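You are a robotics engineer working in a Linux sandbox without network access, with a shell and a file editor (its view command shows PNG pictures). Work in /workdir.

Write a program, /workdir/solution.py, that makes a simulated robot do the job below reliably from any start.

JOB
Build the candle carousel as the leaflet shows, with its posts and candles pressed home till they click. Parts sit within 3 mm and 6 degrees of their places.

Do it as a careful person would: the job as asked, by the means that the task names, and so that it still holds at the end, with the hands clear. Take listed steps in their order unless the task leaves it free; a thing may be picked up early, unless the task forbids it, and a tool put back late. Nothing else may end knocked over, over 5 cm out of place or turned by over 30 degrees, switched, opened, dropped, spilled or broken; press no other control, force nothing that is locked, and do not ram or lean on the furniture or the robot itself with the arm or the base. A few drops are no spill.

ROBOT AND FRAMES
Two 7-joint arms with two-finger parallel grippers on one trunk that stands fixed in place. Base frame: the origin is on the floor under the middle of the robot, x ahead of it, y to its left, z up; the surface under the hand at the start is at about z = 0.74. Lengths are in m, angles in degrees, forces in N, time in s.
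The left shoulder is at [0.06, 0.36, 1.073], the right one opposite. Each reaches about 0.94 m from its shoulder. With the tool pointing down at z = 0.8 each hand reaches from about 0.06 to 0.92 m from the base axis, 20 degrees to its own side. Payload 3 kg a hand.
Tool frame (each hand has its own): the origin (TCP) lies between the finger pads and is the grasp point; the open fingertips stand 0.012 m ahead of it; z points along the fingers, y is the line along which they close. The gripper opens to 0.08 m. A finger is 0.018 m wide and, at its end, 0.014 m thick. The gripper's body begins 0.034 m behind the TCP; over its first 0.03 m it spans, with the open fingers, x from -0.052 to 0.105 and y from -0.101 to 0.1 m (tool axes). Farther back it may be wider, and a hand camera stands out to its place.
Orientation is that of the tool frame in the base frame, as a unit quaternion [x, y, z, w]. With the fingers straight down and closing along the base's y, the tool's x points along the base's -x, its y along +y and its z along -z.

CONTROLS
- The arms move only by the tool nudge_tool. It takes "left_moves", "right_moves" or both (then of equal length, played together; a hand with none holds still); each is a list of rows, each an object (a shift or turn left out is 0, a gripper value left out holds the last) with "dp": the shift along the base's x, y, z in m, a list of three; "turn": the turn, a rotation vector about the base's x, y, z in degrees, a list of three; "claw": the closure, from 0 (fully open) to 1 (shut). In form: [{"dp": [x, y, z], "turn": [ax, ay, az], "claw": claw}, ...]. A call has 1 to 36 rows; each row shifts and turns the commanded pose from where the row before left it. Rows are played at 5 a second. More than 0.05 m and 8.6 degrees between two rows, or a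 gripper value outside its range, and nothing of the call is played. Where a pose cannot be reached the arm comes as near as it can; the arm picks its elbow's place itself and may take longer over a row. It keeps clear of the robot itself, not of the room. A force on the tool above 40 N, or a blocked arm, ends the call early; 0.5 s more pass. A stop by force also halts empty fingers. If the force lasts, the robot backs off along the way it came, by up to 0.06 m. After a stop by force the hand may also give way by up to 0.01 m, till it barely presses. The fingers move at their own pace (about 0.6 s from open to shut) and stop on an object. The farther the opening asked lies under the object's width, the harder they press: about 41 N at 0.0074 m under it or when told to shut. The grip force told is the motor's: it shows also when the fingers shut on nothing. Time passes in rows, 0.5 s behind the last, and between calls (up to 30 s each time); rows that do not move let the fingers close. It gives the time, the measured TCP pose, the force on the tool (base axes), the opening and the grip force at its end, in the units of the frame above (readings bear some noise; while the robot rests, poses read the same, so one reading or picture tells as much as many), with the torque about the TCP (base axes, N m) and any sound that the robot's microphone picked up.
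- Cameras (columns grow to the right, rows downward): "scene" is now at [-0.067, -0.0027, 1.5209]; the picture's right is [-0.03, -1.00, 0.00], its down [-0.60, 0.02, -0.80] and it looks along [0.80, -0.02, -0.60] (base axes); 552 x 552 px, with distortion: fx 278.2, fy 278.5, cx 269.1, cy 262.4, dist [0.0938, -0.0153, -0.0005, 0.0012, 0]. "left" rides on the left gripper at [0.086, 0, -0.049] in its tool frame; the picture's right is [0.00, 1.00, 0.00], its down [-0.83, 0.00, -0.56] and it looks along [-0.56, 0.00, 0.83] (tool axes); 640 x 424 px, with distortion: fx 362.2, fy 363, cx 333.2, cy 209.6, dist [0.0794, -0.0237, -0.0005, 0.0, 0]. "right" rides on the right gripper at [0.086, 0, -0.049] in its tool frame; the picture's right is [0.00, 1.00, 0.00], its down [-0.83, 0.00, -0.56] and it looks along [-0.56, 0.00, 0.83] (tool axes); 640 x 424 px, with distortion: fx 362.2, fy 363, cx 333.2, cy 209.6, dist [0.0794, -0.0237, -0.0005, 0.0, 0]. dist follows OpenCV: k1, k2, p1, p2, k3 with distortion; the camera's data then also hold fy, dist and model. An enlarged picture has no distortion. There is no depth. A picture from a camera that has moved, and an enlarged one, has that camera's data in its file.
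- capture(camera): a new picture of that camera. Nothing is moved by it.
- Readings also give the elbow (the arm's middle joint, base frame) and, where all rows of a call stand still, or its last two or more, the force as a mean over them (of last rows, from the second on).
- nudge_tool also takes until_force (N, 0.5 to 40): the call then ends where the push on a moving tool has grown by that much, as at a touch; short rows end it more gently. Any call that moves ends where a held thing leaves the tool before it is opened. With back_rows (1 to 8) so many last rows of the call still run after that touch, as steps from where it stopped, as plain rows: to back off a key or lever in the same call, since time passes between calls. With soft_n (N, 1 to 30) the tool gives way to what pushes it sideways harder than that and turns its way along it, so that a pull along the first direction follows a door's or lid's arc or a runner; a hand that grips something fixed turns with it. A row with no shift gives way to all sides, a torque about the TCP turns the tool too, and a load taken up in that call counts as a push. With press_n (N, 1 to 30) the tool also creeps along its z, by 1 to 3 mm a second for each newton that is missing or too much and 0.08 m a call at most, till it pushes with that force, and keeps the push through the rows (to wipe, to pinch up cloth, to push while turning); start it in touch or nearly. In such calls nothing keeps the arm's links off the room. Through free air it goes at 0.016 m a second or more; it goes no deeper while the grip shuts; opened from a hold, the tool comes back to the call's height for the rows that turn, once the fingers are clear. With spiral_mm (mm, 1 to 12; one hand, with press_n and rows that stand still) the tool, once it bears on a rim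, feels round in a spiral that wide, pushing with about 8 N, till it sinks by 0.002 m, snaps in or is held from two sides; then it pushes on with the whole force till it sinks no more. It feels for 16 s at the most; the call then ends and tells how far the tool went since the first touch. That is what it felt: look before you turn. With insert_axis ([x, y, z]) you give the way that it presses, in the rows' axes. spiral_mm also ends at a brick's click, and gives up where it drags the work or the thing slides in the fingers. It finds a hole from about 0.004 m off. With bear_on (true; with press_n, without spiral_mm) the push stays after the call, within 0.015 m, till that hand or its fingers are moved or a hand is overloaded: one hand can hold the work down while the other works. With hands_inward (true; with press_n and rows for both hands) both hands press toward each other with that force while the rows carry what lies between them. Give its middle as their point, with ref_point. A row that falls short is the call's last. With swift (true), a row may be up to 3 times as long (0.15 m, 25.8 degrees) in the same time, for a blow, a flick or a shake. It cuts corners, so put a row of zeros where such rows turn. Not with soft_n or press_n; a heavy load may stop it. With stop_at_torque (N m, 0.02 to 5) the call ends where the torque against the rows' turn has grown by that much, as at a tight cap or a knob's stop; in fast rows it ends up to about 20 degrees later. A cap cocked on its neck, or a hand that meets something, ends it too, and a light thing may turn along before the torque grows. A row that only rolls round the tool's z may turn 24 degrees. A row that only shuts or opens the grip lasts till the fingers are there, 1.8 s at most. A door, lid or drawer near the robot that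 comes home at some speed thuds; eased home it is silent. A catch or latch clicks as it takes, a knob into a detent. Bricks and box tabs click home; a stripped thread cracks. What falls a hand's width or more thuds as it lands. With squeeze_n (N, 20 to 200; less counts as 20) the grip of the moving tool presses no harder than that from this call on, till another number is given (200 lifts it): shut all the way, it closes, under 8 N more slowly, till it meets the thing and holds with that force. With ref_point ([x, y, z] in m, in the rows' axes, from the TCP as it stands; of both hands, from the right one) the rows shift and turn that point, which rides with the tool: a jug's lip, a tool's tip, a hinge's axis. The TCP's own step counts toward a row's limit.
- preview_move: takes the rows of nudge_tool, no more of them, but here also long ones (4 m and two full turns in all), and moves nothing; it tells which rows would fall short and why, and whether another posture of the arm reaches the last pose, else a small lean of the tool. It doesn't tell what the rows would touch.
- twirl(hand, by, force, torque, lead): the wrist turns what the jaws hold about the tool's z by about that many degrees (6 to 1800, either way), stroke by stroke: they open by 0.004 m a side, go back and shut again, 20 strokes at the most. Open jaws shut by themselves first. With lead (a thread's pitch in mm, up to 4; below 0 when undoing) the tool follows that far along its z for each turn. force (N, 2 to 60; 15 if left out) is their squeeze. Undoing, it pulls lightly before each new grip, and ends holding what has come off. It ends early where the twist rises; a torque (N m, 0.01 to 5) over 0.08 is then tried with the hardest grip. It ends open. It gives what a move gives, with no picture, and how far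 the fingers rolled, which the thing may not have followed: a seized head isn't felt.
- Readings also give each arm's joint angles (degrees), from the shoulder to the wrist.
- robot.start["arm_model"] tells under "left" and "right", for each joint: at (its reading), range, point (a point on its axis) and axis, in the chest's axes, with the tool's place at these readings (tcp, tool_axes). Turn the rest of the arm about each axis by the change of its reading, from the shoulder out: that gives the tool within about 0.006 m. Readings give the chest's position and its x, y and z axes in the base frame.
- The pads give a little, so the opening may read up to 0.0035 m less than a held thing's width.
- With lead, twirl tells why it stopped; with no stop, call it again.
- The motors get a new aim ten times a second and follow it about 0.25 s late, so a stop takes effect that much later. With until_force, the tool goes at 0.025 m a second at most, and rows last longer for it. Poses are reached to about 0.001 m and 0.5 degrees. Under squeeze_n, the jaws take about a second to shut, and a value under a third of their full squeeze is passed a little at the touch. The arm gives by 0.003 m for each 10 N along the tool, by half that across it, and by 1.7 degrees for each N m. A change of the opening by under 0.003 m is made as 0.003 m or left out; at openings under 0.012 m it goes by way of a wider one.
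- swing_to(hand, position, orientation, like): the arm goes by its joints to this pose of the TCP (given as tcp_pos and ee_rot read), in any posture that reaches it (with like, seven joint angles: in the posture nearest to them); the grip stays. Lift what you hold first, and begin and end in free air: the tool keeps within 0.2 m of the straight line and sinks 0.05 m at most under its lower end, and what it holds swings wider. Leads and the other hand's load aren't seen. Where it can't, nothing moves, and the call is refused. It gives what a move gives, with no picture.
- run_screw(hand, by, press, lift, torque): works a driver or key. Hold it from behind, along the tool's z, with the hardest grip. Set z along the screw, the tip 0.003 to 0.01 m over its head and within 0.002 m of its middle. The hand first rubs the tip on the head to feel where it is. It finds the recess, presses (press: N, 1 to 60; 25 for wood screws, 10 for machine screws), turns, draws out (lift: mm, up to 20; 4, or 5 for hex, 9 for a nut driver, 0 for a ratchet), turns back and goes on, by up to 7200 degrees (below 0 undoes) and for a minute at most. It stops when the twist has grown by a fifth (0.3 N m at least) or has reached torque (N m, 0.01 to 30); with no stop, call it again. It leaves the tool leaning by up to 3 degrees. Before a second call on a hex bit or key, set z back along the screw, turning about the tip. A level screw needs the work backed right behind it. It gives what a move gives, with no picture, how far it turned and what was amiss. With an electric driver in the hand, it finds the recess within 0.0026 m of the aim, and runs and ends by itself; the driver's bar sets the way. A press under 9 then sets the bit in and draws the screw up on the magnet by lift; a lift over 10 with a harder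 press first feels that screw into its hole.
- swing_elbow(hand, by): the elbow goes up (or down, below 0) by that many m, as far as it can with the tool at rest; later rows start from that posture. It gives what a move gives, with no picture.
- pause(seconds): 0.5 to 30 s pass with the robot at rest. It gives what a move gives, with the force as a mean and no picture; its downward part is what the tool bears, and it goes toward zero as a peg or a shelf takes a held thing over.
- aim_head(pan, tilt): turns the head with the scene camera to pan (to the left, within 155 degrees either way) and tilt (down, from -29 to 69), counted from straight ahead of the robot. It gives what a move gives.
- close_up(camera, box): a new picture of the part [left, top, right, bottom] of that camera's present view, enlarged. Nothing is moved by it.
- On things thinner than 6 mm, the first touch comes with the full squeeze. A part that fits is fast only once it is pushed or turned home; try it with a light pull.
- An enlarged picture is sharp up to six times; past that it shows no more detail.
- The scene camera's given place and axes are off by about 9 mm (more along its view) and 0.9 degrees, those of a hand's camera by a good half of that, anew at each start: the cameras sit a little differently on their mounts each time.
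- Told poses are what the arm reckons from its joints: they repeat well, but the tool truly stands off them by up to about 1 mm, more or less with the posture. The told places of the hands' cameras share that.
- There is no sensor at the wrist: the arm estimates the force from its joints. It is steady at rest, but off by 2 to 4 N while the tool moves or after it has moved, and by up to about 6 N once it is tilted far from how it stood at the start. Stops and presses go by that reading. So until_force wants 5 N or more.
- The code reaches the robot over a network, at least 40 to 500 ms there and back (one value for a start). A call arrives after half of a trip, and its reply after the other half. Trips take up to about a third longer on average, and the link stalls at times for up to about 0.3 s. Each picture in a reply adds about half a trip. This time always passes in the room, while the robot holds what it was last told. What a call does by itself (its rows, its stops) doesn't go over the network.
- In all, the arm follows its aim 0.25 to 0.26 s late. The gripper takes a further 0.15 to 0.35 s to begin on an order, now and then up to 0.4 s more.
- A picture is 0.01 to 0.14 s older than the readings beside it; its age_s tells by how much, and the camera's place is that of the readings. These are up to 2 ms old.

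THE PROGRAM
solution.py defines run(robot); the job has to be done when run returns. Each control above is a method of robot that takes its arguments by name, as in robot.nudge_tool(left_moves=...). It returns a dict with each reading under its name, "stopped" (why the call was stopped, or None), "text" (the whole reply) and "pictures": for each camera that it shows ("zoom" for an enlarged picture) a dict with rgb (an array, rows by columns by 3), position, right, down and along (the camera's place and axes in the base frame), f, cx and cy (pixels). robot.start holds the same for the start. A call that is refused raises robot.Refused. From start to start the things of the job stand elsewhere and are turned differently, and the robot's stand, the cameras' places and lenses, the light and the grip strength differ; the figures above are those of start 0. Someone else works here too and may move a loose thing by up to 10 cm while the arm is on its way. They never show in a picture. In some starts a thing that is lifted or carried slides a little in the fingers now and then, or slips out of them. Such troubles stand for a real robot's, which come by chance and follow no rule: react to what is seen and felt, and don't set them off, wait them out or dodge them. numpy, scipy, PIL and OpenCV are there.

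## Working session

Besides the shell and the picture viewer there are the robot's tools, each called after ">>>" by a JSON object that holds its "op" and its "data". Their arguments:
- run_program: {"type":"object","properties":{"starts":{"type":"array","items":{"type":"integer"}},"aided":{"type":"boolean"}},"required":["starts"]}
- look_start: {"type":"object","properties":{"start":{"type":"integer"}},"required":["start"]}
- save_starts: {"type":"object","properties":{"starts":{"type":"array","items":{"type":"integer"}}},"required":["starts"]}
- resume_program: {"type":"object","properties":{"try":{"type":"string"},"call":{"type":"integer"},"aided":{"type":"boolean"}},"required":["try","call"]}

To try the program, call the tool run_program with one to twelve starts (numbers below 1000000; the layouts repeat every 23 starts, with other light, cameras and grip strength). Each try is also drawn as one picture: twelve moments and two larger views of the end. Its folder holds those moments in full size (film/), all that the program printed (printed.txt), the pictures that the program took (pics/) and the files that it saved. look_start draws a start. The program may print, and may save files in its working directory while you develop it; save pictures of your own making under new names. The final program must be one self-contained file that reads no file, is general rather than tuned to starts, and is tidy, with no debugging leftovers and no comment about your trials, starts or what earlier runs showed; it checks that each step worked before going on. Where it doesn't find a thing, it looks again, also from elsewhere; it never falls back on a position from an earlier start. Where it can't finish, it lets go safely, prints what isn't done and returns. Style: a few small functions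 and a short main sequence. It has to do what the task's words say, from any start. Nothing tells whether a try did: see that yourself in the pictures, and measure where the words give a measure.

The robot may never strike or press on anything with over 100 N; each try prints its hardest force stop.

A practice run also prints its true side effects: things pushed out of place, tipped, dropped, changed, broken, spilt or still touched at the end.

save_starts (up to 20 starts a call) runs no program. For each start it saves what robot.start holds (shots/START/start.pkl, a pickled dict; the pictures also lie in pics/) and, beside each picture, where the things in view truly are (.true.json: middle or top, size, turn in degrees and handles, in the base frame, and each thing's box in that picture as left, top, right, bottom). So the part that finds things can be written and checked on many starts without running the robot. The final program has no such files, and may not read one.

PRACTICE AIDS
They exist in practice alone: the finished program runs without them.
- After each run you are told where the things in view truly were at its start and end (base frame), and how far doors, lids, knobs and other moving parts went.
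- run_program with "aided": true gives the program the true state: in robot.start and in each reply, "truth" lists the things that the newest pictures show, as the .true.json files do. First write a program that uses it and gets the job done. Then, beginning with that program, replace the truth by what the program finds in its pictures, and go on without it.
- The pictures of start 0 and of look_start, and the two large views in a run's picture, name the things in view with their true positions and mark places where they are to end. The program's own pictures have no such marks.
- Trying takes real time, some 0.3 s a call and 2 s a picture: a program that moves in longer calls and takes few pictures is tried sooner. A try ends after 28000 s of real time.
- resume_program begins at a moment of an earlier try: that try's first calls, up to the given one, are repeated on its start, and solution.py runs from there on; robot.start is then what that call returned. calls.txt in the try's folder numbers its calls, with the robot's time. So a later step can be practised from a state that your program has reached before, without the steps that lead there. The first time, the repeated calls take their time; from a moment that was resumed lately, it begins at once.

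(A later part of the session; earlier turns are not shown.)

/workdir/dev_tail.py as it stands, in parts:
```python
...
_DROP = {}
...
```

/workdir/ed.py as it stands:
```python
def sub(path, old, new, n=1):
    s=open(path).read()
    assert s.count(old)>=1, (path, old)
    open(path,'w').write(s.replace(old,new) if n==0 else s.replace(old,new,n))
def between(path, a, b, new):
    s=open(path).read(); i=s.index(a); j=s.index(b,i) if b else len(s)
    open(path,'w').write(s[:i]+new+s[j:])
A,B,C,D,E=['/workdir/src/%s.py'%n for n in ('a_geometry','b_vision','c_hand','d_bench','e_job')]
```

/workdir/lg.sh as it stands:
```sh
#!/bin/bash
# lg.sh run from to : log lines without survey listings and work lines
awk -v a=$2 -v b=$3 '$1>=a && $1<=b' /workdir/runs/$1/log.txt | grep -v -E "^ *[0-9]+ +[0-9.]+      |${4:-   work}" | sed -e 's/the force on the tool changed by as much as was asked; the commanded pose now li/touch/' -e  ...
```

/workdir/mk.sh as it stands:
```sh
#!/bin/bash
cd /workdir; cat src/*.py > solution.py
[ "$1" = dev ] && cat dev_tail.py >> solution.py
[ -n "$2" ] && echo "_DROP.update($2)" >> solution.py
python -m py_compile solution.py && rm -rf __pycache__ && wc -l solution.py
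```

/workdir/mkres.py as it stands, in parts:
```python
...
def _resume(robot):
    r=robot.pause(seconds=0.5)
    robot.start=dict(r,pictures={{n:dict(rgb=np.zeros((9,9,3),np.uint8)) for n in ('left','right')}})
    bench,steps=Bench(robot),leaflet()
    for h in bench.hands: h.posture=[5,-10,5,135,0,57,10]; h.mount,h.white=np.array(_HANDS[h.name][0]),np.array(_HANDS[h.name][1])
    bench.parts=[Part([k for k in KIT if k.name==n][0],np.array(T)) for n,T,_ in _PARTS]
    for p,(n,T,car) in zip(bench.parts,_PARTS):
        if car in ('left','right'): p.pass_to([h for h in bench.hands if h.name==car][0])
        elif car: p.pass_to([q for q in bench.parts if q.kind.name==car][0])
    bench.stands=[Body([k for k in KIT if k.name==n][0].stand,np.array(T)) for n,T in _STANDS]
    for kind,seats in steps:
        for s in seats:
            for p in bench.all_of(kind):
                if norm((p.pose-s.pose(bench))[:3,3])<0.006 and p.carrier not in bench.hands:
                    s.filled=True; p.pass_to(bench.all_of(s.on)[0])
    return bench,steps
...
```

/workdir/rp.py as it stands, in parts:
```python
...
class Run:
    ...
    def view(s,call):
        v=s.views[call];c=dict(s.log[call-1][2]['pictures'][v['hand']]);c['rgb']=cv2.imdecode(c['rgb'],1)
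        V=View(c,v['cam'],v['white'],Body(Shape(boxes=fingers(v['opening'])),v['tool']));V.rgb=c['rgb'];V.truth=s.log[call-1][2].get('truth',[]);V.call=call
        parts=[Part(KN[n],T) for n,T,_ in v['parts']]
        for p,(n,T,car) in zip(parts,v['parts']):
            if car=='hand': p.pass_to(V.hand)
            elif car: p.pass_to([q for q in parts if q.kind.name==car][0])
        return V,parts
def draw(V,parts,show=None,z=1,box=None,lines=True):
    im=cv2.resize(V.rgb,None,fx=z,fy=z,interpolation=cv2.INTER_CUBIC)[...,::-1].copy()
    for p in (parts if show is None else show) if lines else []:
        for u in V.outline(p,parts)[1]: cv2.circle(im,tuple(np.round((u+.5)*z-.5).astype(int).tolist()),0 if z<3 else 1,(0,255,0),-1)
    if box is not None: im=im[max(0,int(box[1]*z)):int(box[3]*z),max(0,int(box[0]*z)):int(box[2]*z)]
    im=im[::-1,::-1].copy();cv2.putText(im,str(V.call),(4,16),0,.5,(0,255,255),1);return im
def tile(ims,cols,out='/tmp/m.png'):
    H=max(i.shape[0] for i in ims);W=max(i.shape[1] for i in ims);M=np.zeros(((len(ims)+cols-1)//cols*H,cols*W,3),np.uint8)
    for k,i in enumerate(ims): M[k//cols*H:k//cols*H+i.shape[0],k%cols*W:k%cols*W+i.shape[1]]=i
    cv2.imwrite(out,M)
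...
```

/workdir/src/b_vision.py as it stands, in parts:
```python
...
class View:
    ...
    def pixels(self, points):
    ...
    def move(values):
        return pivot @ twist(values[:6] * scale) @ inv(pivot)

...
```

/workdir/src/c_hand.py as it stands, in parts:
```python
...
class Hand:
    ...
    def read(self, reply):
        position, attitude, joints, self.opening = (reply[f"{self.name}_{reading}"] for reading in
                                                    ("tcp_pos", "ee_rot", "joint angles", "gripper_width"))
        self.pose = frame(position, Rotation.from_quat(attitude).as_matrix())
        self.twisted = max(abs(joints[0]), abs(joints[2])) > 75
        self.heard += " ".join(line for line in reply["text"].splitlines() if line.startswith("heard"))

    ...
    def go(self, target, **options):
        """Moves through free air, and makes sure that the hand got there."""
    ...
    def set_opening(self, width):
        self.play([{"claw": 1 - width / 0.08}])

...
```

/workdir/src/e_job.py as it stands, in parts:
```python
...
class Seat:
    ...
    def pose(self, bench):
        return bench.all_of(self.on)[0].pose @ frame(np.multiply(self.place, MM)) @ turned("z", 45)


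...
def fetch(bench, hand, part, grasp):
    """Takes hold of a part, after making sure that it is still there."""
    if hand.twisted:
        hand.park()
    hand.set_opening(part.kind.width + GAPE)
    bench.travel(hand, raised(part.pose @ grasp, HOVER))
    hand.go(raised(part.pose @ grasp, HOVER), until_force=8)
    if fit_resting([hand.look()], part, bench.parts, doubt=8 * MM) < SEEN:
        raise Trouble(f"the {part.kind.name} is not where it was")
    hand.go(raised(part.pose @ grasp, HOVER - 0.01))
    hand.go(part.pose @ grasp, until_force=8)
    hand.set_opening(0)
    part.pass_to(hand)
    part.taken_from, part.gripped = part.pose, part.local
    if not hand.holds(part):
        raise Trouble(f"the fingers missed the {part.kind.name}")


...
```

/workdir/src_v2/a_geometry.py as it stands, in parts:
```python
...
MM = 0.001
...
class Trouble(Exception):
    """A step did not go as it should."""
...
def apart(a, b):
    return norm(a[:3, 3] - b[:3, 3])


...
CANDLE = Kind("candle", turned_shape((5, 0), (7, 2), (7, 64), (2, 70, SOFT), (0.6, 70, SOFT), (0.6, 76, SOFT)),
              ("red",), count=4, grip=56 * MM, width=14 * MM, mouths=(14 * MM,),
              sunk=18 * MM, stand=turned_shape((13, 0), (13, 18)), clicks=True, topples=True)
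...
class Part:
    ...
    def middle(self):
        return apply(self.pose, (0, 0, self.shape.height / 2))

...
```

View /workdir/runs/019_start5/film.png

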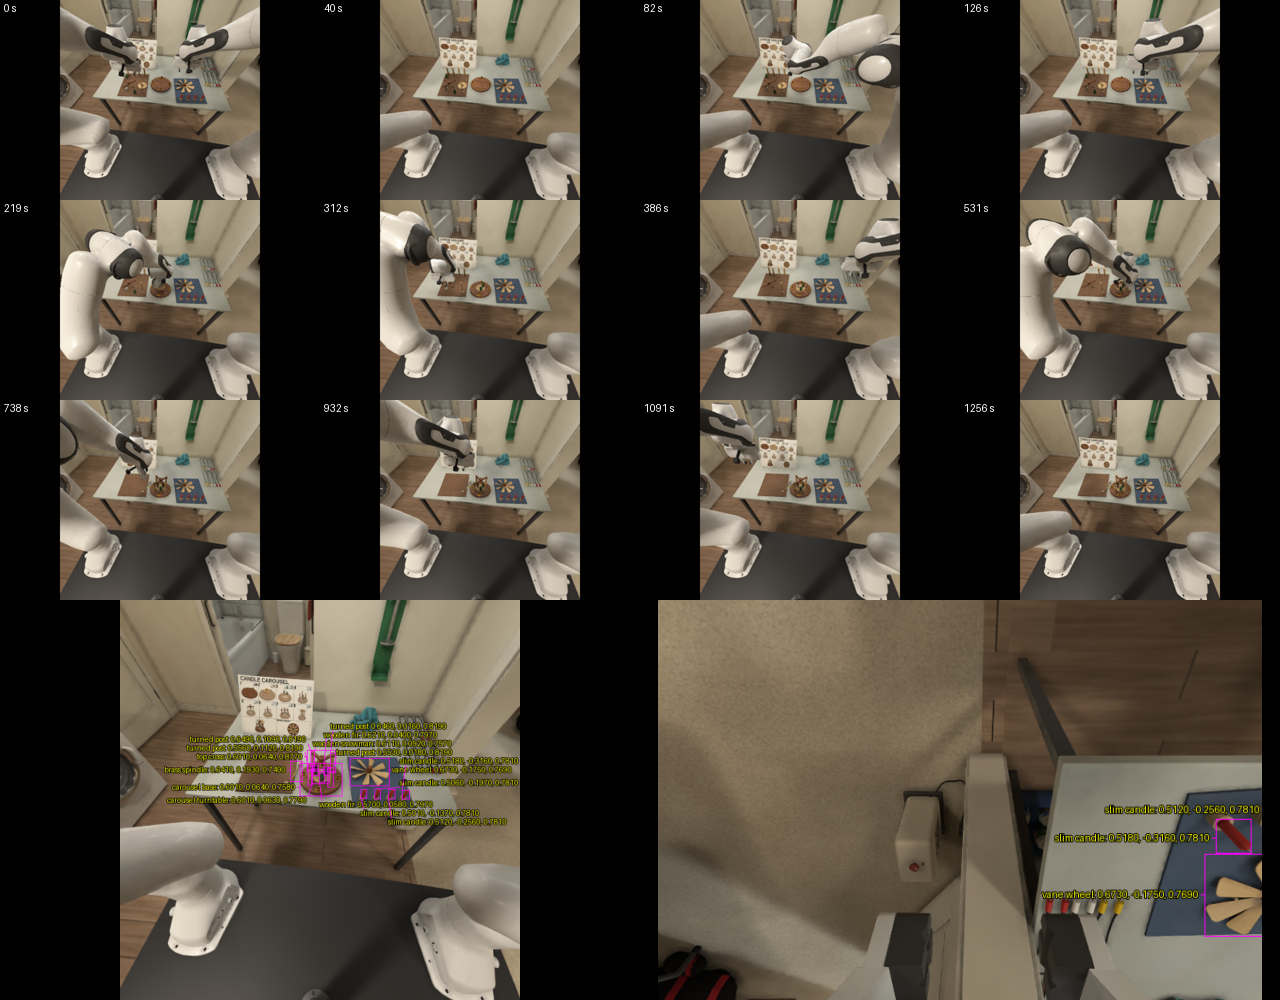

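```bash
cd /workdir; ./lg.sh 019_start5 500 548; grep -E "^ *502 " runs/019_start5/log.txt | grep spindle | cut -c1-200; python - <<'E'
from rp import *
R=Run('019_start5')
for c in range(503,515):
    n,k,o=R.log[c-1]; print(c,n,o.get('left_tcp_pos'),o.get('left_contact_force'),o.get('left_joint angles'),(o.get('stopped') or '')[:60])
cs=[c for c in R.views if 503<c<514]; print(cs)
tile([draw(*R.view(c),z=2) for c in cs],1)
E
```

```text
 502 763.5 survey 4 views 33s
 502 763.5 base at [601.1 63.7 739. ] lean 0.1 spin -2
 502 763.5 CHOOSE none
 502 763.5 DETOUR 7s left spindle [567.3 210.3 750.4] lean 90.7 spin -13 | tool [699. 180.7 757. ] lean 159.3 spin -13 | to [550.3 271.4 748.7] lean 87.5 spin 60
 511 811.5 rest spindle moved [ 1.2 -0.6 0.2] lean 90.8 0.92 vs truth [-1.5 -0.2 0.5]
 513 815.3 -> row 2 (left hand): touch [] [0.7004, 0.1787, 0.7607] [-0.3, 1.4, 1.2] 0.0281
 513 815.3 TROUBLE in fetch the left hand was stopped on its way
 534 840.7 survey 4 views 2s
 534 840.7 base at [601. 63.7 739. ] lean 0.1 spin -2
 534 840.7 CHOOSE none
 534 840.7 DETOUR 6s left spindle [567.8 209.9 750.4] lean 91.0 spin -13 | tool [699.5 180.4 756.4] lean 159.0 spin -13 | to [550.3 271.4 748.7] lean 87.5 spin 60
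 543 868.4 rest spindle moved [ 0.4 -0.6 -0.1] lean 90.8 0.93 vs truth [-1.7 -0.2 0.2]
 545 872.1 -> row 2 (left hand): touch [] [0.7, 0.1798, 0.7604] [-0.8, -1.6, 0.0] 0.0281
 545 872.1 TROUBLE in fetch the left hand was stopped on its way
 502  763.5      spindle [567.3 210.3 750.4] lean 90.7 spin -13 0.59 vs truth [-2.6  0.8  0.5]
 502  763.5 DETOUR 7s left spindle [567.3 210.3 750.4] lean 90.7 spin -13 | tool [699.  180.7 757. ] lean 159.3 spin -13 | to [550.3 271.4 748.7] lean 87.5 spin 60
503 nudge_tool [0.2999, 0.66, 1.1] [-0.5, 0.3, -0.7] [-12.4, -37.1, -34.0, 143.5, -20.6, 69.8, -33.3] 
504 nudge_tool [0.3, 0.66, 1.1] [-0.2, 0.0, -0.9] [-12.4, -37.1, -34.0, 143.5, -20.6, 69.8, -33.3] 
505 nudge_tool [0.2999, 0.66, 1.1] [-1.0, 1.2, -1.6] [-12.4, -37.1, -34.0, 143.5, -20.6, 69.8, -33.3] 
506 swing_to [0.2999, 0.66, 1.1] [-0.8, 1.0, -1.7] [-12.4, -37.1, -34.0, 143.5, -20.6, 69.8, -33.3] 
507 nudge_tool [0.3, 0.66, 1.0999] [-0.4, 1.0, -1.9] [-12.4, -37.1, -34.0, 143.5, -20.6, 69.8, -33.3] 
508 nudge_tool [0.6988, 0.181, 0.9273] [-0.9, 0.7, 0.7] [17.3, 42.5, -2.7, 74.2, 2.3, 84.1, 1.5] 
509 nudge_tool [0.6988, 0.1801, 0.8172] [0.0, 1.7, 1.3] [16.8, 51.1, -2.0, 75.9, 2.9, 73.6, 1.4] 
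510 nudge_tool [0.6987, 0.1802, 0.8172] [-0.1, 1.6, 1.3] [16.8, 51.1, -2.0, 75.9, 2.9, 73.6, 1.4] 
511 capture None None None 
512 nudge_tool [0.6999, 0.18, 0.8061] [-0.1, 0.6, 0.2] [17.0, 52.7, -2.0, 74.8, 2.5, 73.5, 1.1] 
513 nudge_tool [0.7004, 0.1787, 0.7607] [-0.3, 1.4, 1.2] [18.0, 57.8, -3.4, 72.7, 3.8, 70.5, 0.5] stopped in row 2 (left hand): the force on the tool changed 
514 nudge_tool [0.7002, 0.179, 1.0496] [0.7, -0.9, 1.3] [17.5, 39.3, -3.1, 61.5, 2.5, 100.1, 1.5] 
[511]
```

View /tmp/m.png

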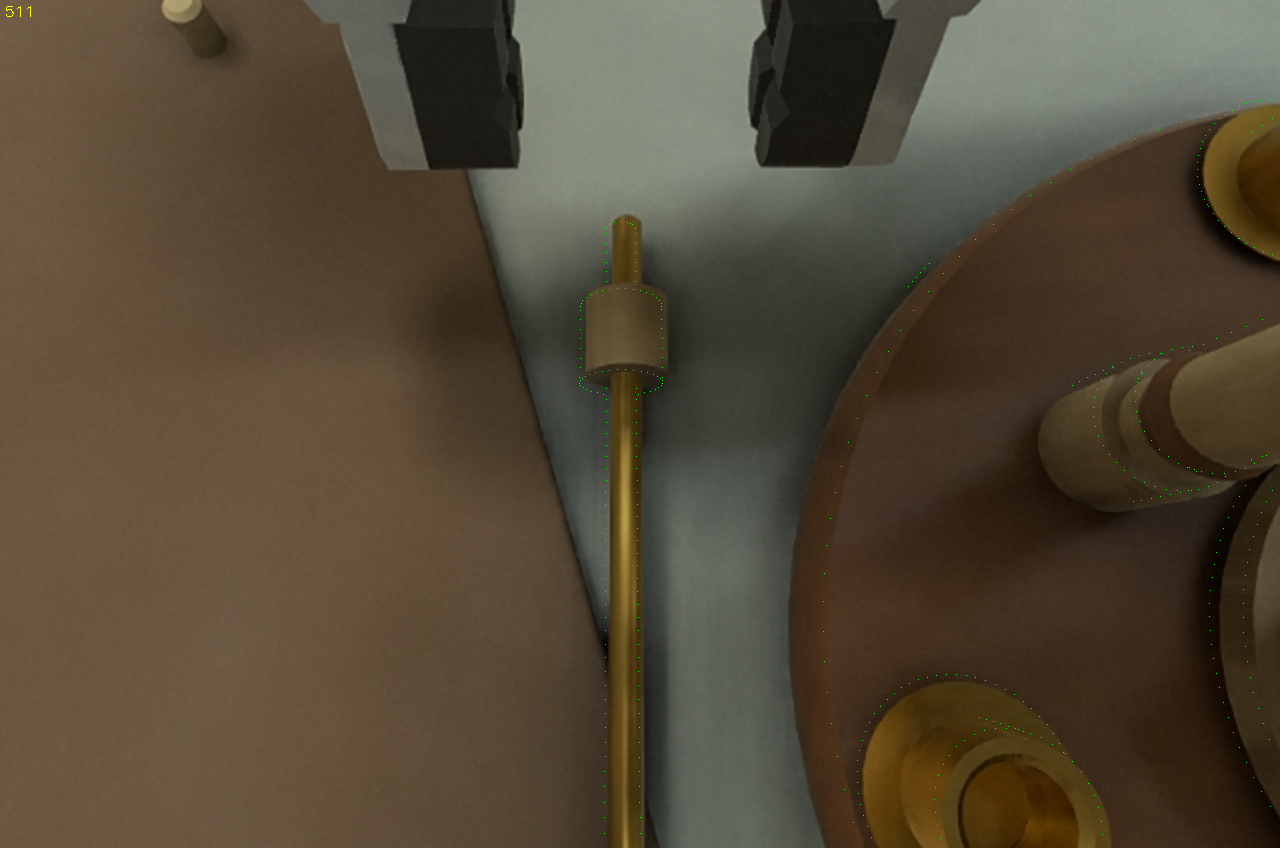

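```bash
cd /workdir; python - <<'E'
from ed import *
sub(E,'''    hand.go(part.pose @ grasp, until_force=8)
    hand.set_opening(0)
''','''    hand.move(part.pose @ grasp, until_force=8)
    if apart(hand.pose, part.pose @ grasp) > 7 * MM:
        raise Trouble(f"the fingers met something on their way to the {part.kind.name}")
    hand.set_opening(0)
''')
E
cat > /tmp/extra.py <<'E'
_DROP.update({'candle':2,'vane wheel':1})
E
sed -i 's/^    for kind,seats in steps:\n        for s in seats:/XX/' mkres.py
python - <<'E'
s=open('/workdir/mkres.py').read()
if 'bench.area' not in s:
    s=s.replace("    for kind,seats in steps:\n        for s in seats:\n            for p","    spots=np.array([q.pose[:2,3] for q in bench.stands]); bench.area=np.c_[spots.min(0)-.12,spots.max(0)+.12]\n    for kind,seats in steps:\n        for s in seats:\n            for p",1)
    open('/workdir/mkres.py','w').write(s)
E
python mkres.py 019_start5 511 /tmp/extra.py; sed -n 500,504p runs/019_start5/calls.txt | cut -c1-100
```

```text
1304 solution.py
500 762.5 s nudge_tool
501 763.5 s nudge_tool
502 763.5 s capture
503 794.3 s nudge_tool
504 795.1 s nudge_tool
```

>>> {"op": "resume_program", "data": {"try": "019_start5", "call": 507, "aided": true}}

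```text
start 5: the program ran to its end; ended at 2536 s after 847 calls; force stops 6, the hardest at 41 N; side effects: carousel candle3 on the floor; picture: runs/020_start5/film.png
truly, at the start (base frame, m): carousel base middle [0.67, 0.065, 0.758], turned -90.0 degrees; carousel turntable middle [0.627, 0.252, 0.761], turned -86.0 degrees; wooden snowman middle [0.558, 0.394, 0.773], turned -90.0 degrees; wooden fir middle [0.725, 0.444, 0.773], turned 88.0 degrees; wooden fir middle [0.523, 0.303, 0.773], turned -86.0 degrees; top cross middle [0.642, 0.396, 0.758], turned -86.0 degrees; brass spindle middle [0.541, 0.23, 0.821], turned -86.0 degrees; vane wheel middle [0.673, -0.175, 0.769], turned 78.0 degrees; turned post middle [0.764, 0.434, 0.804], turned -86.0 degrees; turned post middle [0.769, 0.375, 0.804], turned -86.0 degrees; turned post middle [0.773, 0.315, 0.804], turned -86.0 degrees; turned post middle [0.777, 0.255, 0.804], turned -86.0 degrees; slim candle middle [0.501, -0.137, 0.781], turned -85.0 degrees; slim candle middle [0.506, -0.197, 0.781], turned -85.0 degrees; slim candle middle [0.512, -0.256, 0.781], turned -85.0 degrees; slim candle middle [0.518, -0.316, 0.781], turned -85.0 degrees
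truly, at the end (base frame, m): carousel base middle [0.602, 0.061, 0.758], turned -92.0 degrees; carousel turntable middle [0.602, 0.061, 0.779], turned -80.0 degrees; wooden snowman middle [0.612, 0.09, 0.797], turned -180.0 degrees; wooden fir middle [0.571, 0.056, 0.797], turned -20.0 degrees; wooden fir middle [0.622, 0.038, 0.797], turned 166.0 degrees; top cross middle [0.602, 0.062, 0.877], turned -92.0 degrees; brass spindle middle [0.602, 0.061, 0.851], turned -151.0 degrees; vane wheel middle [0.673, -0.175, 0.769], turned 78.0 degrees; turned post middle [0.553, 0.016, 0.819], turned -163.0 degrees; turned post middle [0.647, 0.013, 0.819], turned -104.0 degrees; turned post middle [0.557, 0.11, 0.819], turned -147.0 degrees; turned post middle [0.65, 0.106, 0.819], turned -65.0 degrees; slim candle middle [0.535, -0.135, 0.763], turned -85.0 degrees; slim candle middle [0.516, 0.064, 0.798], turned 139.0 degrees; slim candle middle [0.399, -0.397, 0.008], turned 45.0 degrees; white plug lead middle [0.854, -0.465, 0.742]
Trying again: the left hand was stopped on its way.
Trying again: dropped on purpose.
Trying again: dropped on purpose.
Trying again: the candle does not go onto its seat.
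Trying again: the candle does not go onto its seat.
Trying again: the candle is not where it was.
Trying again: a candle is nowhere to be seen.
Trying again: a candle is nowhere to be seen.
Trying again: the candle is not where it was.
Trying again: the candle is not where it was.
Trying again: the candle is not where it was.
Trying again: the right hand was stopped on its way.
stopped too many tries with a candle
```

```bash
cd /workdir; python ev.py 020_start5 | cut -c1-170; ./lg.sh 020_start5 0 260 "   work|held" | head -120
```

```text
== 020_start5
2 ** MOVED brass spindle [0. 0. 0.] now [643. 193. 749.] tilt 91
10 ** MOVED brass spindle [-6. 1. 0.] now [637. 194. 749.] tilt 91
47 ** SLID brass spindle [-0.4 -1.2 0.2] tilt 91->56 z 957 w 14.6
59 ** SLID brass spindle [-0.5 1.1 0.2] tilt 56->0 z 991 w 14.6
93 ** FELL slim candle [ 0.4 -64.4 -171.7] now [ 528. -388. 750.] tilt 95
93 -> ['heard: thud'] [0.5277, -0.3236, 0.9423] [-1.4, -0.5, -0.3] 0.05
94 ** MOVED slim candle [-68. -70. -3.] now [ 460. -458. 747.] tilt 90
182 ** FELL slim candle [ 38.1 1.9 -157.8] now [ 535. -135. 763.] tilt 111
182 -> ['heard: thud'] [0.4968, -0.138, 0.9402] [-0.1, -2.4, -0.7] 0.0499
310 ** SLID slim candle [ 0.1 1. -0.3] tilt 90->140 z 975 w 12.6
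321 ** SLID slim candle [ 0.1 -1.5 0.3] tilt 140->179 z 934 w 12.6
334 ** SLID slim candle [-2.5 1.5 -3.1] tilt 179->178 z 798 w 13.3
336 ** SLID slim candle [-3.1 -1.3 -4.6] tilt 178->180 z 802 w 12.8
336 -> stopped in row 1 (right hand): the force on the tool passed its limit at 41 N (the readings are from after 
336 pressed False
356 pressed False
380 pressed False
404 pressed False
404 TROUBLE in put the candle does not go onto its seat
407 ** SLID slim candle [-0.2 -0.2 1.2] tilt 180->92 z 968 w 12.8
494 ** SLID slim candle [-0.4 1.8 0. ] tilt 90->140 z 975 w 12.8
505 ** SLID slim candle [-0.5 -0.5 0.9] tilt 140->179 z 932 w 12.8
512 inserted False [-0.2 -0.5 3.2] lean 0.2 spin -0
522 ** MOVED carousel base [ 0. -3. 0.] now [601. 61. 758.] tilt 0
522 ** MOVED slim candle [ 1. -4. 0.] now [687. 58. 798.] tilt 0
522 ** SLID slim candle [-1.8 0. -5. ] tilt 179->175 z 798 w 12.8
522 ** MOVED turned post [ 0. -3. 0.] now [646. 13. 819.] tilt 0
522 ** MOVED turned post [ 1. -3. 0.] now [650. 106. 819.] tilt 0
522 ** MOVED wooden fir [ 1. -3. 0.] now [571. 55. 797.] tilt 0
522 ** MOVED wooden fir [ 0. -3. 0.] now [621. 37. 797.] tilt 0
526 ** SLID slim candle [-1.9 0.8 -1.1] tilt 175->175 z 798 w 12.8
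527 ** SLID slim candle [-2.3 -0.6 -2.8] tilt 175->175 z 798 w 12.8
528 ** SLID slim candle [-2.6 -0.5 -1.5] tilt 175->175 z 798 w 13.0
529 ** SLID slim candle [-1.9 -0.3 -1.9] tilt 175->174 z 798 w 13.0
530 ** SLID slim candle [-1.9 0.2 -2.5] tilt 174->174 z 798 w 13.0
531 ** SLID slim candle [-2.6 0. -2.7] tilt 174->174 z 798 w 13.0
532 ** SLID slim candle [-1.6 0.1 -1.7] tilt 174->174 z 798 w 12.8
533 ** SLID slim candle [-2.1 -0.2 -2.6] tilt 174->174 z 798 w 12.8
533 pressed False
554 pressed False
574 pressed False
574 TROUBLE in put the candle does not go onto its seat
576 ** SLID slim candle [ 0.8 -0.1 0.3] tilt 174->87 z 967 w 12.8
578 ** FELL slim candle [ -6.9 7. -734.8] now [ 399. -397. 8.] tilt 90
578 -> ['heard: thud'] [0.4077, -0.4065, 0.7532] [-0.6, -2.4, -0.2] 0.0257
608 TROUBLE in fetch the candle is not where it was
682 TROUBLE in survey a candle is nowhere to be seen
756 TROUBLE in survey a candle is nowhere to be seen
785 TROUBLE in fetch the candle is not where it was
814 TROUBLE in fetch the candle is not where it was
816 -> stopped in row 3 (right hand): the force on the tool passed its limit at 40 N (the readings are from after 
817 -> stopped (right hand): the force on the tool passed its limit at 41 N (the readings are from after the stop)
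843 TROUBLE in fetch the candle is not where it was
845 -> stopped in row 3 (right hand): the force on the tool passed its limit at 40 N (the readings are from after 
846 -> stopped (right hand): the force on the tool passed its limit at 40 N (the readings are from after the stop)
847 -> stopped in row 3 (right hand): the force on the tool passed its limit at 40 N (the readings are from after 
847 TROUBLE in survey the right hand was stopped on its way
847 END cpu 1085
 1 802.2 CHOOSE none
 1 802.2 DETOUR 9s left spindle [567.3 210.3 750.4] lean 90.7 spin -13 | tool [699. 180.7 757. ] lean 159.3 spin -13 | to [550.3 271.4 748.7] lean 87.5 spin 60
 6 824.2 rest spindle moved [ 1.2 -0.4 0.2] lean 90.8 0.89 vs truth [-1.5 0. 0.5]
 8 828.0 -> row 2 (left hand): touch [] [0.7008, 0.1796, 0.7606] [0.5, 1.0, 0.9] 0.0281
 9 829.1 fetched [568.5 209.9 750.5] lean 90.8 spin -13 vs truth [-1.5 1. 0.5] w 14.2 local [123.4 0.2 57.3] lean 110.0 spin 0
 33 857.6 survey 4 views 3s
 33 857.6 base at [601.3 63.8 738.6] lean 0.0 spin -2
 33 857.6 CHOOSE 0s left spindle [563.1 209.9 750.5] lean 91.1 spin -12 | tool [690. 182.1 756.9] lean 143.9 spin -12 | seat [ 0 0 36]
 42 878.9 rest spindle moved [-0.8 0.1 -0.9] lean 90.7 0.89 vs truth [-1.5 -0.2 -0.2]
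 44 882.7 -> row 2 (left hand): touch [] [0.6897, 0.1815, 0.7608] [-0.4, 0.2, 2.9] 0.0281
 45 883.8 fetched [562.3 210. 749.6] lean 90.7 spin -12 vs truth [-1.5 0.8 -0.2] w 14.6 local [99.8 0.1 85.1] lean 124.9 spin 0
 53 895.0 inspected [99.4 -2.4 84.9] lean 124.6 spin 1 0.74 vs truth [-1.6 -0.5 -0.5] 0.2s
 64 909.4 aligned True [ -0.4 -0.4 120.9] lean 0.3 spin -0 | tool [ 598.1 77. 1025.5] lean 124.6 spin -73
 72 919.1 aligned True [ 0. 0.2 26.5] lean 0.3 spin 0 | tool [598.3 75.5 931.6] lean 124.6 spin -73
 74 922.0 inserted True [ 0.8 0.5 -0.4] lean 0.4 spin 0
 78 924.9 rest spindle moved [-0. 0.6 -0.1] lean 0.3 0.88 vs truth [-0.9 -0.3 -1.1]
 78 924.9 DONE spindle
 78 924.9 CHOOSE 11s right candle [ 517.4 -316.4 746. ] lean 0.0 spin 0 | tool [ 517.4 -316.4 802. ] lean 170.0 spin 120 | seat [-86. 0. 23.]
 87 952.0 rest candle moved [-0.2 0.1 -0.3] lean 0.1 0.64 vs truth [-0.8 -0.3 2.7]
 90 956.7 fetched [ 517.2 -316.3 745.7] lean 0.1 spin 0 vs truth [ 0.2 -0.3 2.7] w 14.0 local [10. 0.2 55. ] lean 169.7 spin 120
 92 959.2 DROPPING candle [ 528.2 -324.7 886.5] lean 1.0 spin 0
 93 960.4 -> ['heard: thud'] [0.5277, -0.3236, 0.9423] [-1.4, -0.5, -0.3] 0.05
 171 1121.4 survey 12 views 112s
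 171 1121.4 base at [601.1 63.6 739. ] lean 0.1 spin -2
 171 1121.4 CHOOSE 10s right candle [ 500.6 -137.3 745.5] lean 0.1 spin 0 | tool [ 500.5 -137.3 801.5] lean 170.0 spin 135 | seat [-86. 0. 23.]
 176 1158.2 rest candle moved [-0.1 -0. -0.2] lean 0.1 0.61 vs truth [-0.5 -0.3 2.2]
 179 1163.8 fetched [ 500.5 -137.3 745.2] lean 0.1 spin 0 vs truth [-0.5 -0.3 2.2] w 13.9 local [ 8.7 -0.2 54.5] lean 170.3 spin 135
 181 1165.9 DROPPING candle [ 495.9 -137. 885.2] lean 0.7 spin -0
 182 1167.1 -> ['heard: thud'] [0.4968, -0.138, 0.9402] [-0.1, -2.4, -0.7] 0.0499
 234 1264.5 survey 8 views 88s
 234 1264.5 base at [601. 63.8 739.1] lean 0.2 spin -2
 234 1264.5 CHOOSE 9s left candle [ 506.1 -196.9 746.2] lean 0.0 spin 0 | tool [ 506.1 -196.9 802.2] lean 170.0 spin -105 | seat [86. 0. 23.]
 243 1313.3 rest candle moved [ 0. 1.2 -0.5] lean 0.1 0.59 vs truth [0.1 1.3 2.8]
 246 1318.9 fetched [ 506.1 -195.7 745.8] lean 0.1 spin 0 vs truth [1.1 0.3 2.8] w 14.0 local [ 9.8 0.5 54.3] lean 169.9 spin -106
 256 1335.0 aligned True [-0.1 0.1 21.7] lean 0.3 spin 0 | tool [687.4 61.8 840.4] lean 169.7 spin 178
 258 1338.0 -> row 1 (left hand): touch [] [0.6873, 0.0616, 0.8192] [1.0, 1.6, -0.3] 0.014
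 258 1338.0 inserted True [ 0.4 -0.1 0.5] lean 0.2 spin -0
```

```bash
cd /workdir; ./lg.sh 020_start5 261 345 "   work" | head -60; grep -E "^ *(171|234) " runs/020_start5/log.txt | grep candle | cut -c1-150;  ./lg.sh 020_start5 578 850 "   work" | head -50
```

```text
 262 1341.1 -> ['heard: snap'] [0.6877, 0.0613, 0.8181] [-5.7, 5.3, 20.4] 0.014
 263 1341.9 pressed True
 267 1344.9 rest candle moved [ 0.6 0.1 -0.3] lean 0.1 0.57 vs truth [1.4 0.1 1.8]
 267 1344.9 DONE candle
 267 1344.9 CHOOSE 6s right candle [ 511.8 -256.8 746.4] lean 0.0 spin 0 | tool [ 511.8 -256.8 802.4] lean 170.0 spin 135 | seat [-86. 0. 23.]
 276 1368.0 rest candle moved [-0.3 0.1 -0.4] lean 0.1 0.58 vs truth [ 0.6 -0.7 3. ]
 279 1373.5 fetched [ 511.5 -256.7 746. ] lean 0.1 spin 0 vs truth [-0.4 -0.7 3. ] w 13.9 local [10.6 0.3 55.5] lean 170.1 spin 135
 283 1380.7 held [10.8 -0.5 55.8] lean 170.0 spin 135 0.63 w 13.9 vs truth [-0.4 -0.8 2.6] 0.6s
 286 1387.6 held [10.7 -0.7 55.5] lean 170.1 spin 135 0.65 w 13.9 vs truth [-0.3 -0.9 3.3] 0.5s
 286 1387.6 aligned True [ 0.1 0.4 22.5] lean 0.2 spin 0 | tool [515.6 65.2 842.8] lean 170.0 spin -2
 288 1390.6 -> row 1 (right hand): the force on the tool changed by as much as was asked; the commanded pose now l [] [0.5156, 0.0658, 0.8211] [-0.3, -1.6, 1.5] 0.0139
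 288 1390.6 inserted True [ 0. -0.2 0.8] lean 0.3 spin -0
 291 1392.9 -> ['heard: snap'] [0.5156, 0.0659, 0.8196] [-4.0, -5.6, 18.0] 0.0139
 292 1393.7 pressed True
 296 1396.8 rest candle moved [ 0.1 -0.1 -0. ] lean 0.0 0.62 vs truth [-0.4 -0.5 3.2]
 296 1396.8 DONE candle
 296 1396.8 CHOOSE 1s right candle [ 483.2 -480.4 747.5] lean 90.0 spin 136 | tool [ 443.1 -441.3 756.9] lean 130.0 spin 136 | seat [ -0. -86. 23.]
 305 1415.1 rest candle moved [-0.6 0.4 -0.1] lean 89.8 0.58 vs truth [-4.7 4.5 0.5]
 308 1420.9 fetched [ 482.5 -480. 747.4] lean 89.8 spin 136 vs truth [-4.7 4.5 0.5] w 12.6 local [29.3 0.3 48.8] lean 140.2 spin 0
 316 1434.4 inspected [29.1 -0. 49.7] lean 140.1 spin 1 0.73 vs truth [ 4.4 -0.7 4.6] 0.2s
 323 1445.6 held [29.2 0.4 49.8] lean 140.0 spin 1 0.61 w 12.6 vs truth [-0.3 0.1 5.7] 1.1s
 326 1453.0 held [29. 0.1 49.8] lean 140.1 spin 1 0.55 w 12.6 vs truth [0.4 0.8 6.2] 0.9s
 326 1453.0 aligned True [ 0.3 -0.1 21.4] lean 0.2 spin -0 | tool [598.2 -31.8 841. ] lean 140.3 spin 89
 328 1456.5 -> row 1 (right hand): the force on the tool changed by as much as was asked; the commanded pose now l [] [0.5981, -0.0323, 0.8224] [-2.2, -1.0, 0.8] 0.0126
 328 1456.5 inserted True [0.4 0.1 2.9] lean 0.5 spin -0
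 336 1462.8 -> row 1 (right hand): the force on the tool passed its limit at 41 N (the readings are from after the [] [0.6007, -0.0308, 0.8172] [-1.7, -1.6, -0.5] 0.0128
 336 1462.8 pressed False
 340 1466.2 held [29. 0.1 49.8] lean 140.1 spin 1 0.18 w 12.8 vs truth [ 0.3 0.4 -3.7] 1.0s
 343 1473.5 held [41.7 0. 64.8] lean 140.1 spin 1 0.57 w 12.8 vs truth [ 0.4 1.1 -22.3] 1.0s
 343 1473.5 aligned True [-0.3 0.1 1.8] lean 0.2 spin -0 | tool [600. -32.5 841.2] lean 140.1 spin 89
 345 1476.7 inserted True [ 0.1 -0.7 -1.4] lean 0.1 spin -0
 171 1121.4      candle [ 506.3 -197.   745.7] lean 0.0 spin 0 0.67 vs truth [0.2 0.1 2.7]
 171 1121.4      candle [ 500.6 -137.3  745.5] lean 0.1 spin 0 0.67 vs truth [-0.5 -0.3  2.5]
 171 1121.4      candle [ 512.  -256.9  746.1] lean 0.1 spin 0 0.72 vs truth [-0.1 -0.9  3.1]
 171 1121.4      candle [ 482.5 -480.1  747.9] lean 90.7 spin 136 0.73 vs truth [-4.8  4.4  0.5]
 171 1121.4 CHOOSE 10s right candle [ 500.6 -137.3  745.5] lean 0.1 spin 0 | tool [ 500.5 -137.3  801.5] lean 170.0 spin 135 | seat [-86.   0.  23.]
 234 1264.5      candle [ 506.1 -196.9  746.2] lean 0.0 spin 0 0.66 vs truth [0.1 0.1 3.2]
 234 1264.5      candle [ 511.8 -256.8  746.4] lean 0.0 spin 0 0.68 vs truth [-0.2 -0.8  3.4]
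 234 1264.5      candle [ 483.2 -480.4  747.5] lean 90.0 spin 136 0.73 vs truth [-4.1  4.1  0.5]
 234 1264.5      candle [ 564.8 -135.1  755.1] lean 84.2 spin -175 0.50 vs truth [-7.9 -3.7 -4.1]
 234 1264.5 CHOOSE 9s left candle [ 506.1 -196.9  746.2] lean 0.0 spin 0 | tool [ 506.1 -196.9  802.2] lean 170.0 spin -105 | seat [86.  0. 23.]
 578 1897.8 -> ['heard: thud'] [0.4077, -0.4065, 0.7532] [-0.6, -2.4, -0.2] 0.0257
 603 1931.9 survey 4 views 29s
 603 1931.9 base at [601.7 61.2 739. ] lean 0.2 spin -2
 603 1931.9 CHOOSE 2s right candle [ 867.4 -427.7 762.1] lean 0.0 spin 0 | tool [ 867.4 -427.7 818.1] lean 170.0 spin 0 | seat [ -0. -86. 23.]
 608 1967.9 rest candle moved [ 1. -0.7 0.4] lean 0.0 0.00 vs truth [ 333.3 -293.4 37.4]
 608 1967.9 TROUBLE in fetch the candle is not where it was
 682 2139.7 TROUBLE in survey a candle is nowhere to be seen
 756 2330.0 TROUBLE in survey a candle is nowhere to be seen
 780 2391.0 survey 4 views 22s
 780 2391.0 base at [601.9 61.4 738.8] lean 0.2 spin -2
 780 2391.0 CHOOSE 1s right candle [ 896.8 -425.8 745. ] lean 0.0 spin -0 | tool [ 896.8 -425.8 801. ] lean 160.0 spin -30 | seat [ -0. -86. 23.]
 785 2420.2 rest candle moved [ 7.2 -8.2 -0.2] lean 0.0 0.16 vs truth [ 369. -299. 19.8]
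 785 2420.2 TROUBLE in fetch the candle is not where it was
 809 2454.7 survey 4 views 4s
 809 2454.7 base at [601.8 61.2 738.9] lean 0.2 spin -2
 809 2454.7 CHOOSE 1s right candle [ 898.6 -427.6 743.5] lean 0.0 spin -0 | tool [ 898.5 -427.6 799.5] lean 160.0 spin -0 | seat [ -0. -86. 23.]
 814 2465.2 rest candle moved [-0.8 0.1 -0.3] lean 0.0 0.00 vs truth [ 362.8 -292.4 18.2]
 814 2465.2 TROUBLE in fetch the candle is not where it was
 816 2469.2 -> row 3 (right hand): the force on the tool passed its limit at 40 N (the readings are from after the [] [0.849, -0.4457, 1.0825] [1.5, -0.9, 0.9] 0.0257
 817 2470.4 -> stopped (right hand): the force on the tool passed its limit at 41 N (the readings are from after the stop); t [] [0.8333, -0.4466, 1.0887] [1.8, 1.3, 1.0] 0.0257
 838 2499.8 survey 4 views 22s
 838 2499.8 base at [601.9 61.3 738.8] lean 0.2 spin -2
 838 2499.8 CHOOSE 1s right candle [ 897.5 -427.4 743.1] lean 0.0 spin -0 | tool [ 897.5 -427.4 799.1] lean 160.0 spin 30 | seat [ -0. -86. 23.]
 843 2529.4 rest candle moved [-0. -0.2 -0.3] lean 0.0 0.00 vs truth [ 362.4 -292.7 17.8]
 843 2529.4 TROUBLE in fetch the candle is not where it was
 845 2533.8 -> row 3 (right hand): the force on the tool passed its limit at 40 N (the readings are from after the [] [0.8618, -0.4392, 1.0802] [0.0, 1.7, -1.6] 0.0257
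 846 2535.1 -> stopped (right hand): the force on the tool passed its limit at 40 N (the readings are from after the stop); t [] [0.8327, -0.4488, 1.094] [-0.3, 2.1, -0.9] 0.0257
 847 2536.1 -> row 3 (right hand): the force on the tool passed its limit at 40 N (the readings are from after the [] [0.8071, -0.4496, 1.0939] [0.1, 0.4, 0.5] 0.0257
 847 2536.1 TROUBLE in survey the right hand was stopped on its way
 847 2536.1 END cpu 1085
```

```bash
cd /workdir; python - <<'E'
from rp import *
R=Run('020_start5')
print([c for c in R.views if 300<c<330])
ims=[]
for c in (305,314,316,326):
    if c not in R.views: continue
    V,parts=R.view(c); p=min([p for p in parts if p.kind is CANDLE and (p.carrier is None or p.carrier is V.hand)],key=lambda p:apart(p.pose,V.pose))
    u=V.pixels(p.middle[None])[0]; ims.append(draw(V,parts,[p],z=2,box=(u[0]-150,u[1]-110,u[0]+150,u[1]+110)))
ims+= [draw(*R.view(c)) for c in (608,785)]
tile(ims,2)
E
```

```text
[305, 314, 316, 323, 326]Traceback (most recent call last):
  File "<stdin>", line 8, in <module>
  File "/workdir/rp.py", line 22, in draw
    im=im[::-1,::-1].copy();cv2.putText(im,str(V.call),(4,16),0,.5,(0,255,255),1);return im
                            ~~~~~~~~~~~^^^^^^^^^^^^^^^^^^^^^^^^^^^^^^^^^^^^^^^^^^
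cv2.error: OpenCV(4.12.0) :-1: error: (-5:Bad argument) in function 'putText'
> Overload resolution failed:
>  - Layout of the output array img is incompatible with cv::Mat
>  - Expected Ptr<cv::UMat> for argument 'img'
```

View /tmp/m.png

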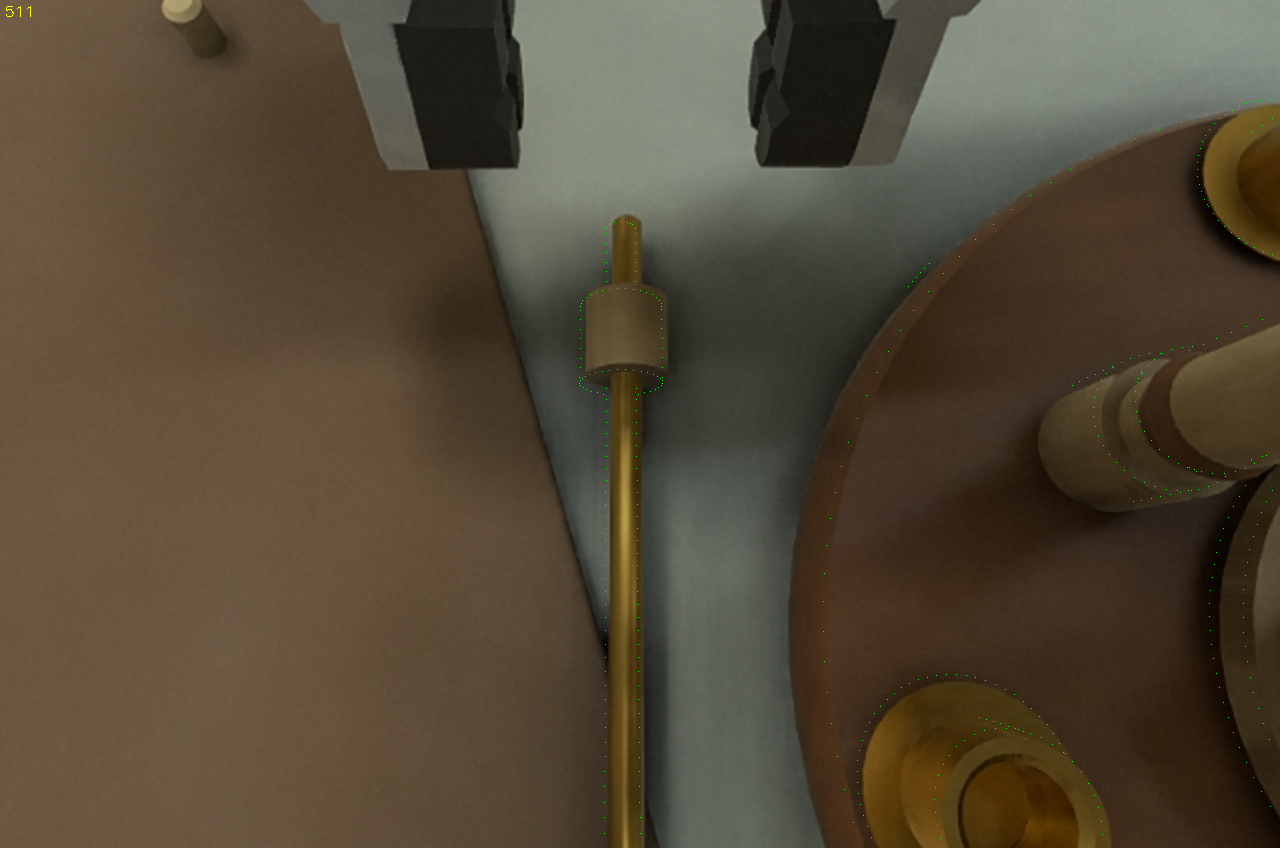

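```bash
cd /workdir; python - <<'E'
from rp import *
R=Run('020_start5')
ims=[]
for c in (305,314,316,326):
    V,parts=R.view(c); ims.append(draw(V,parts,[p for p in parts if p.kind is CANDLE and (p.carrier is None or p.carrier is V.hand)]))
ims+= [draw(*R.view(c)) for c in (608,785)]
tile(ims,2)
E
```

```text
(no output)
```

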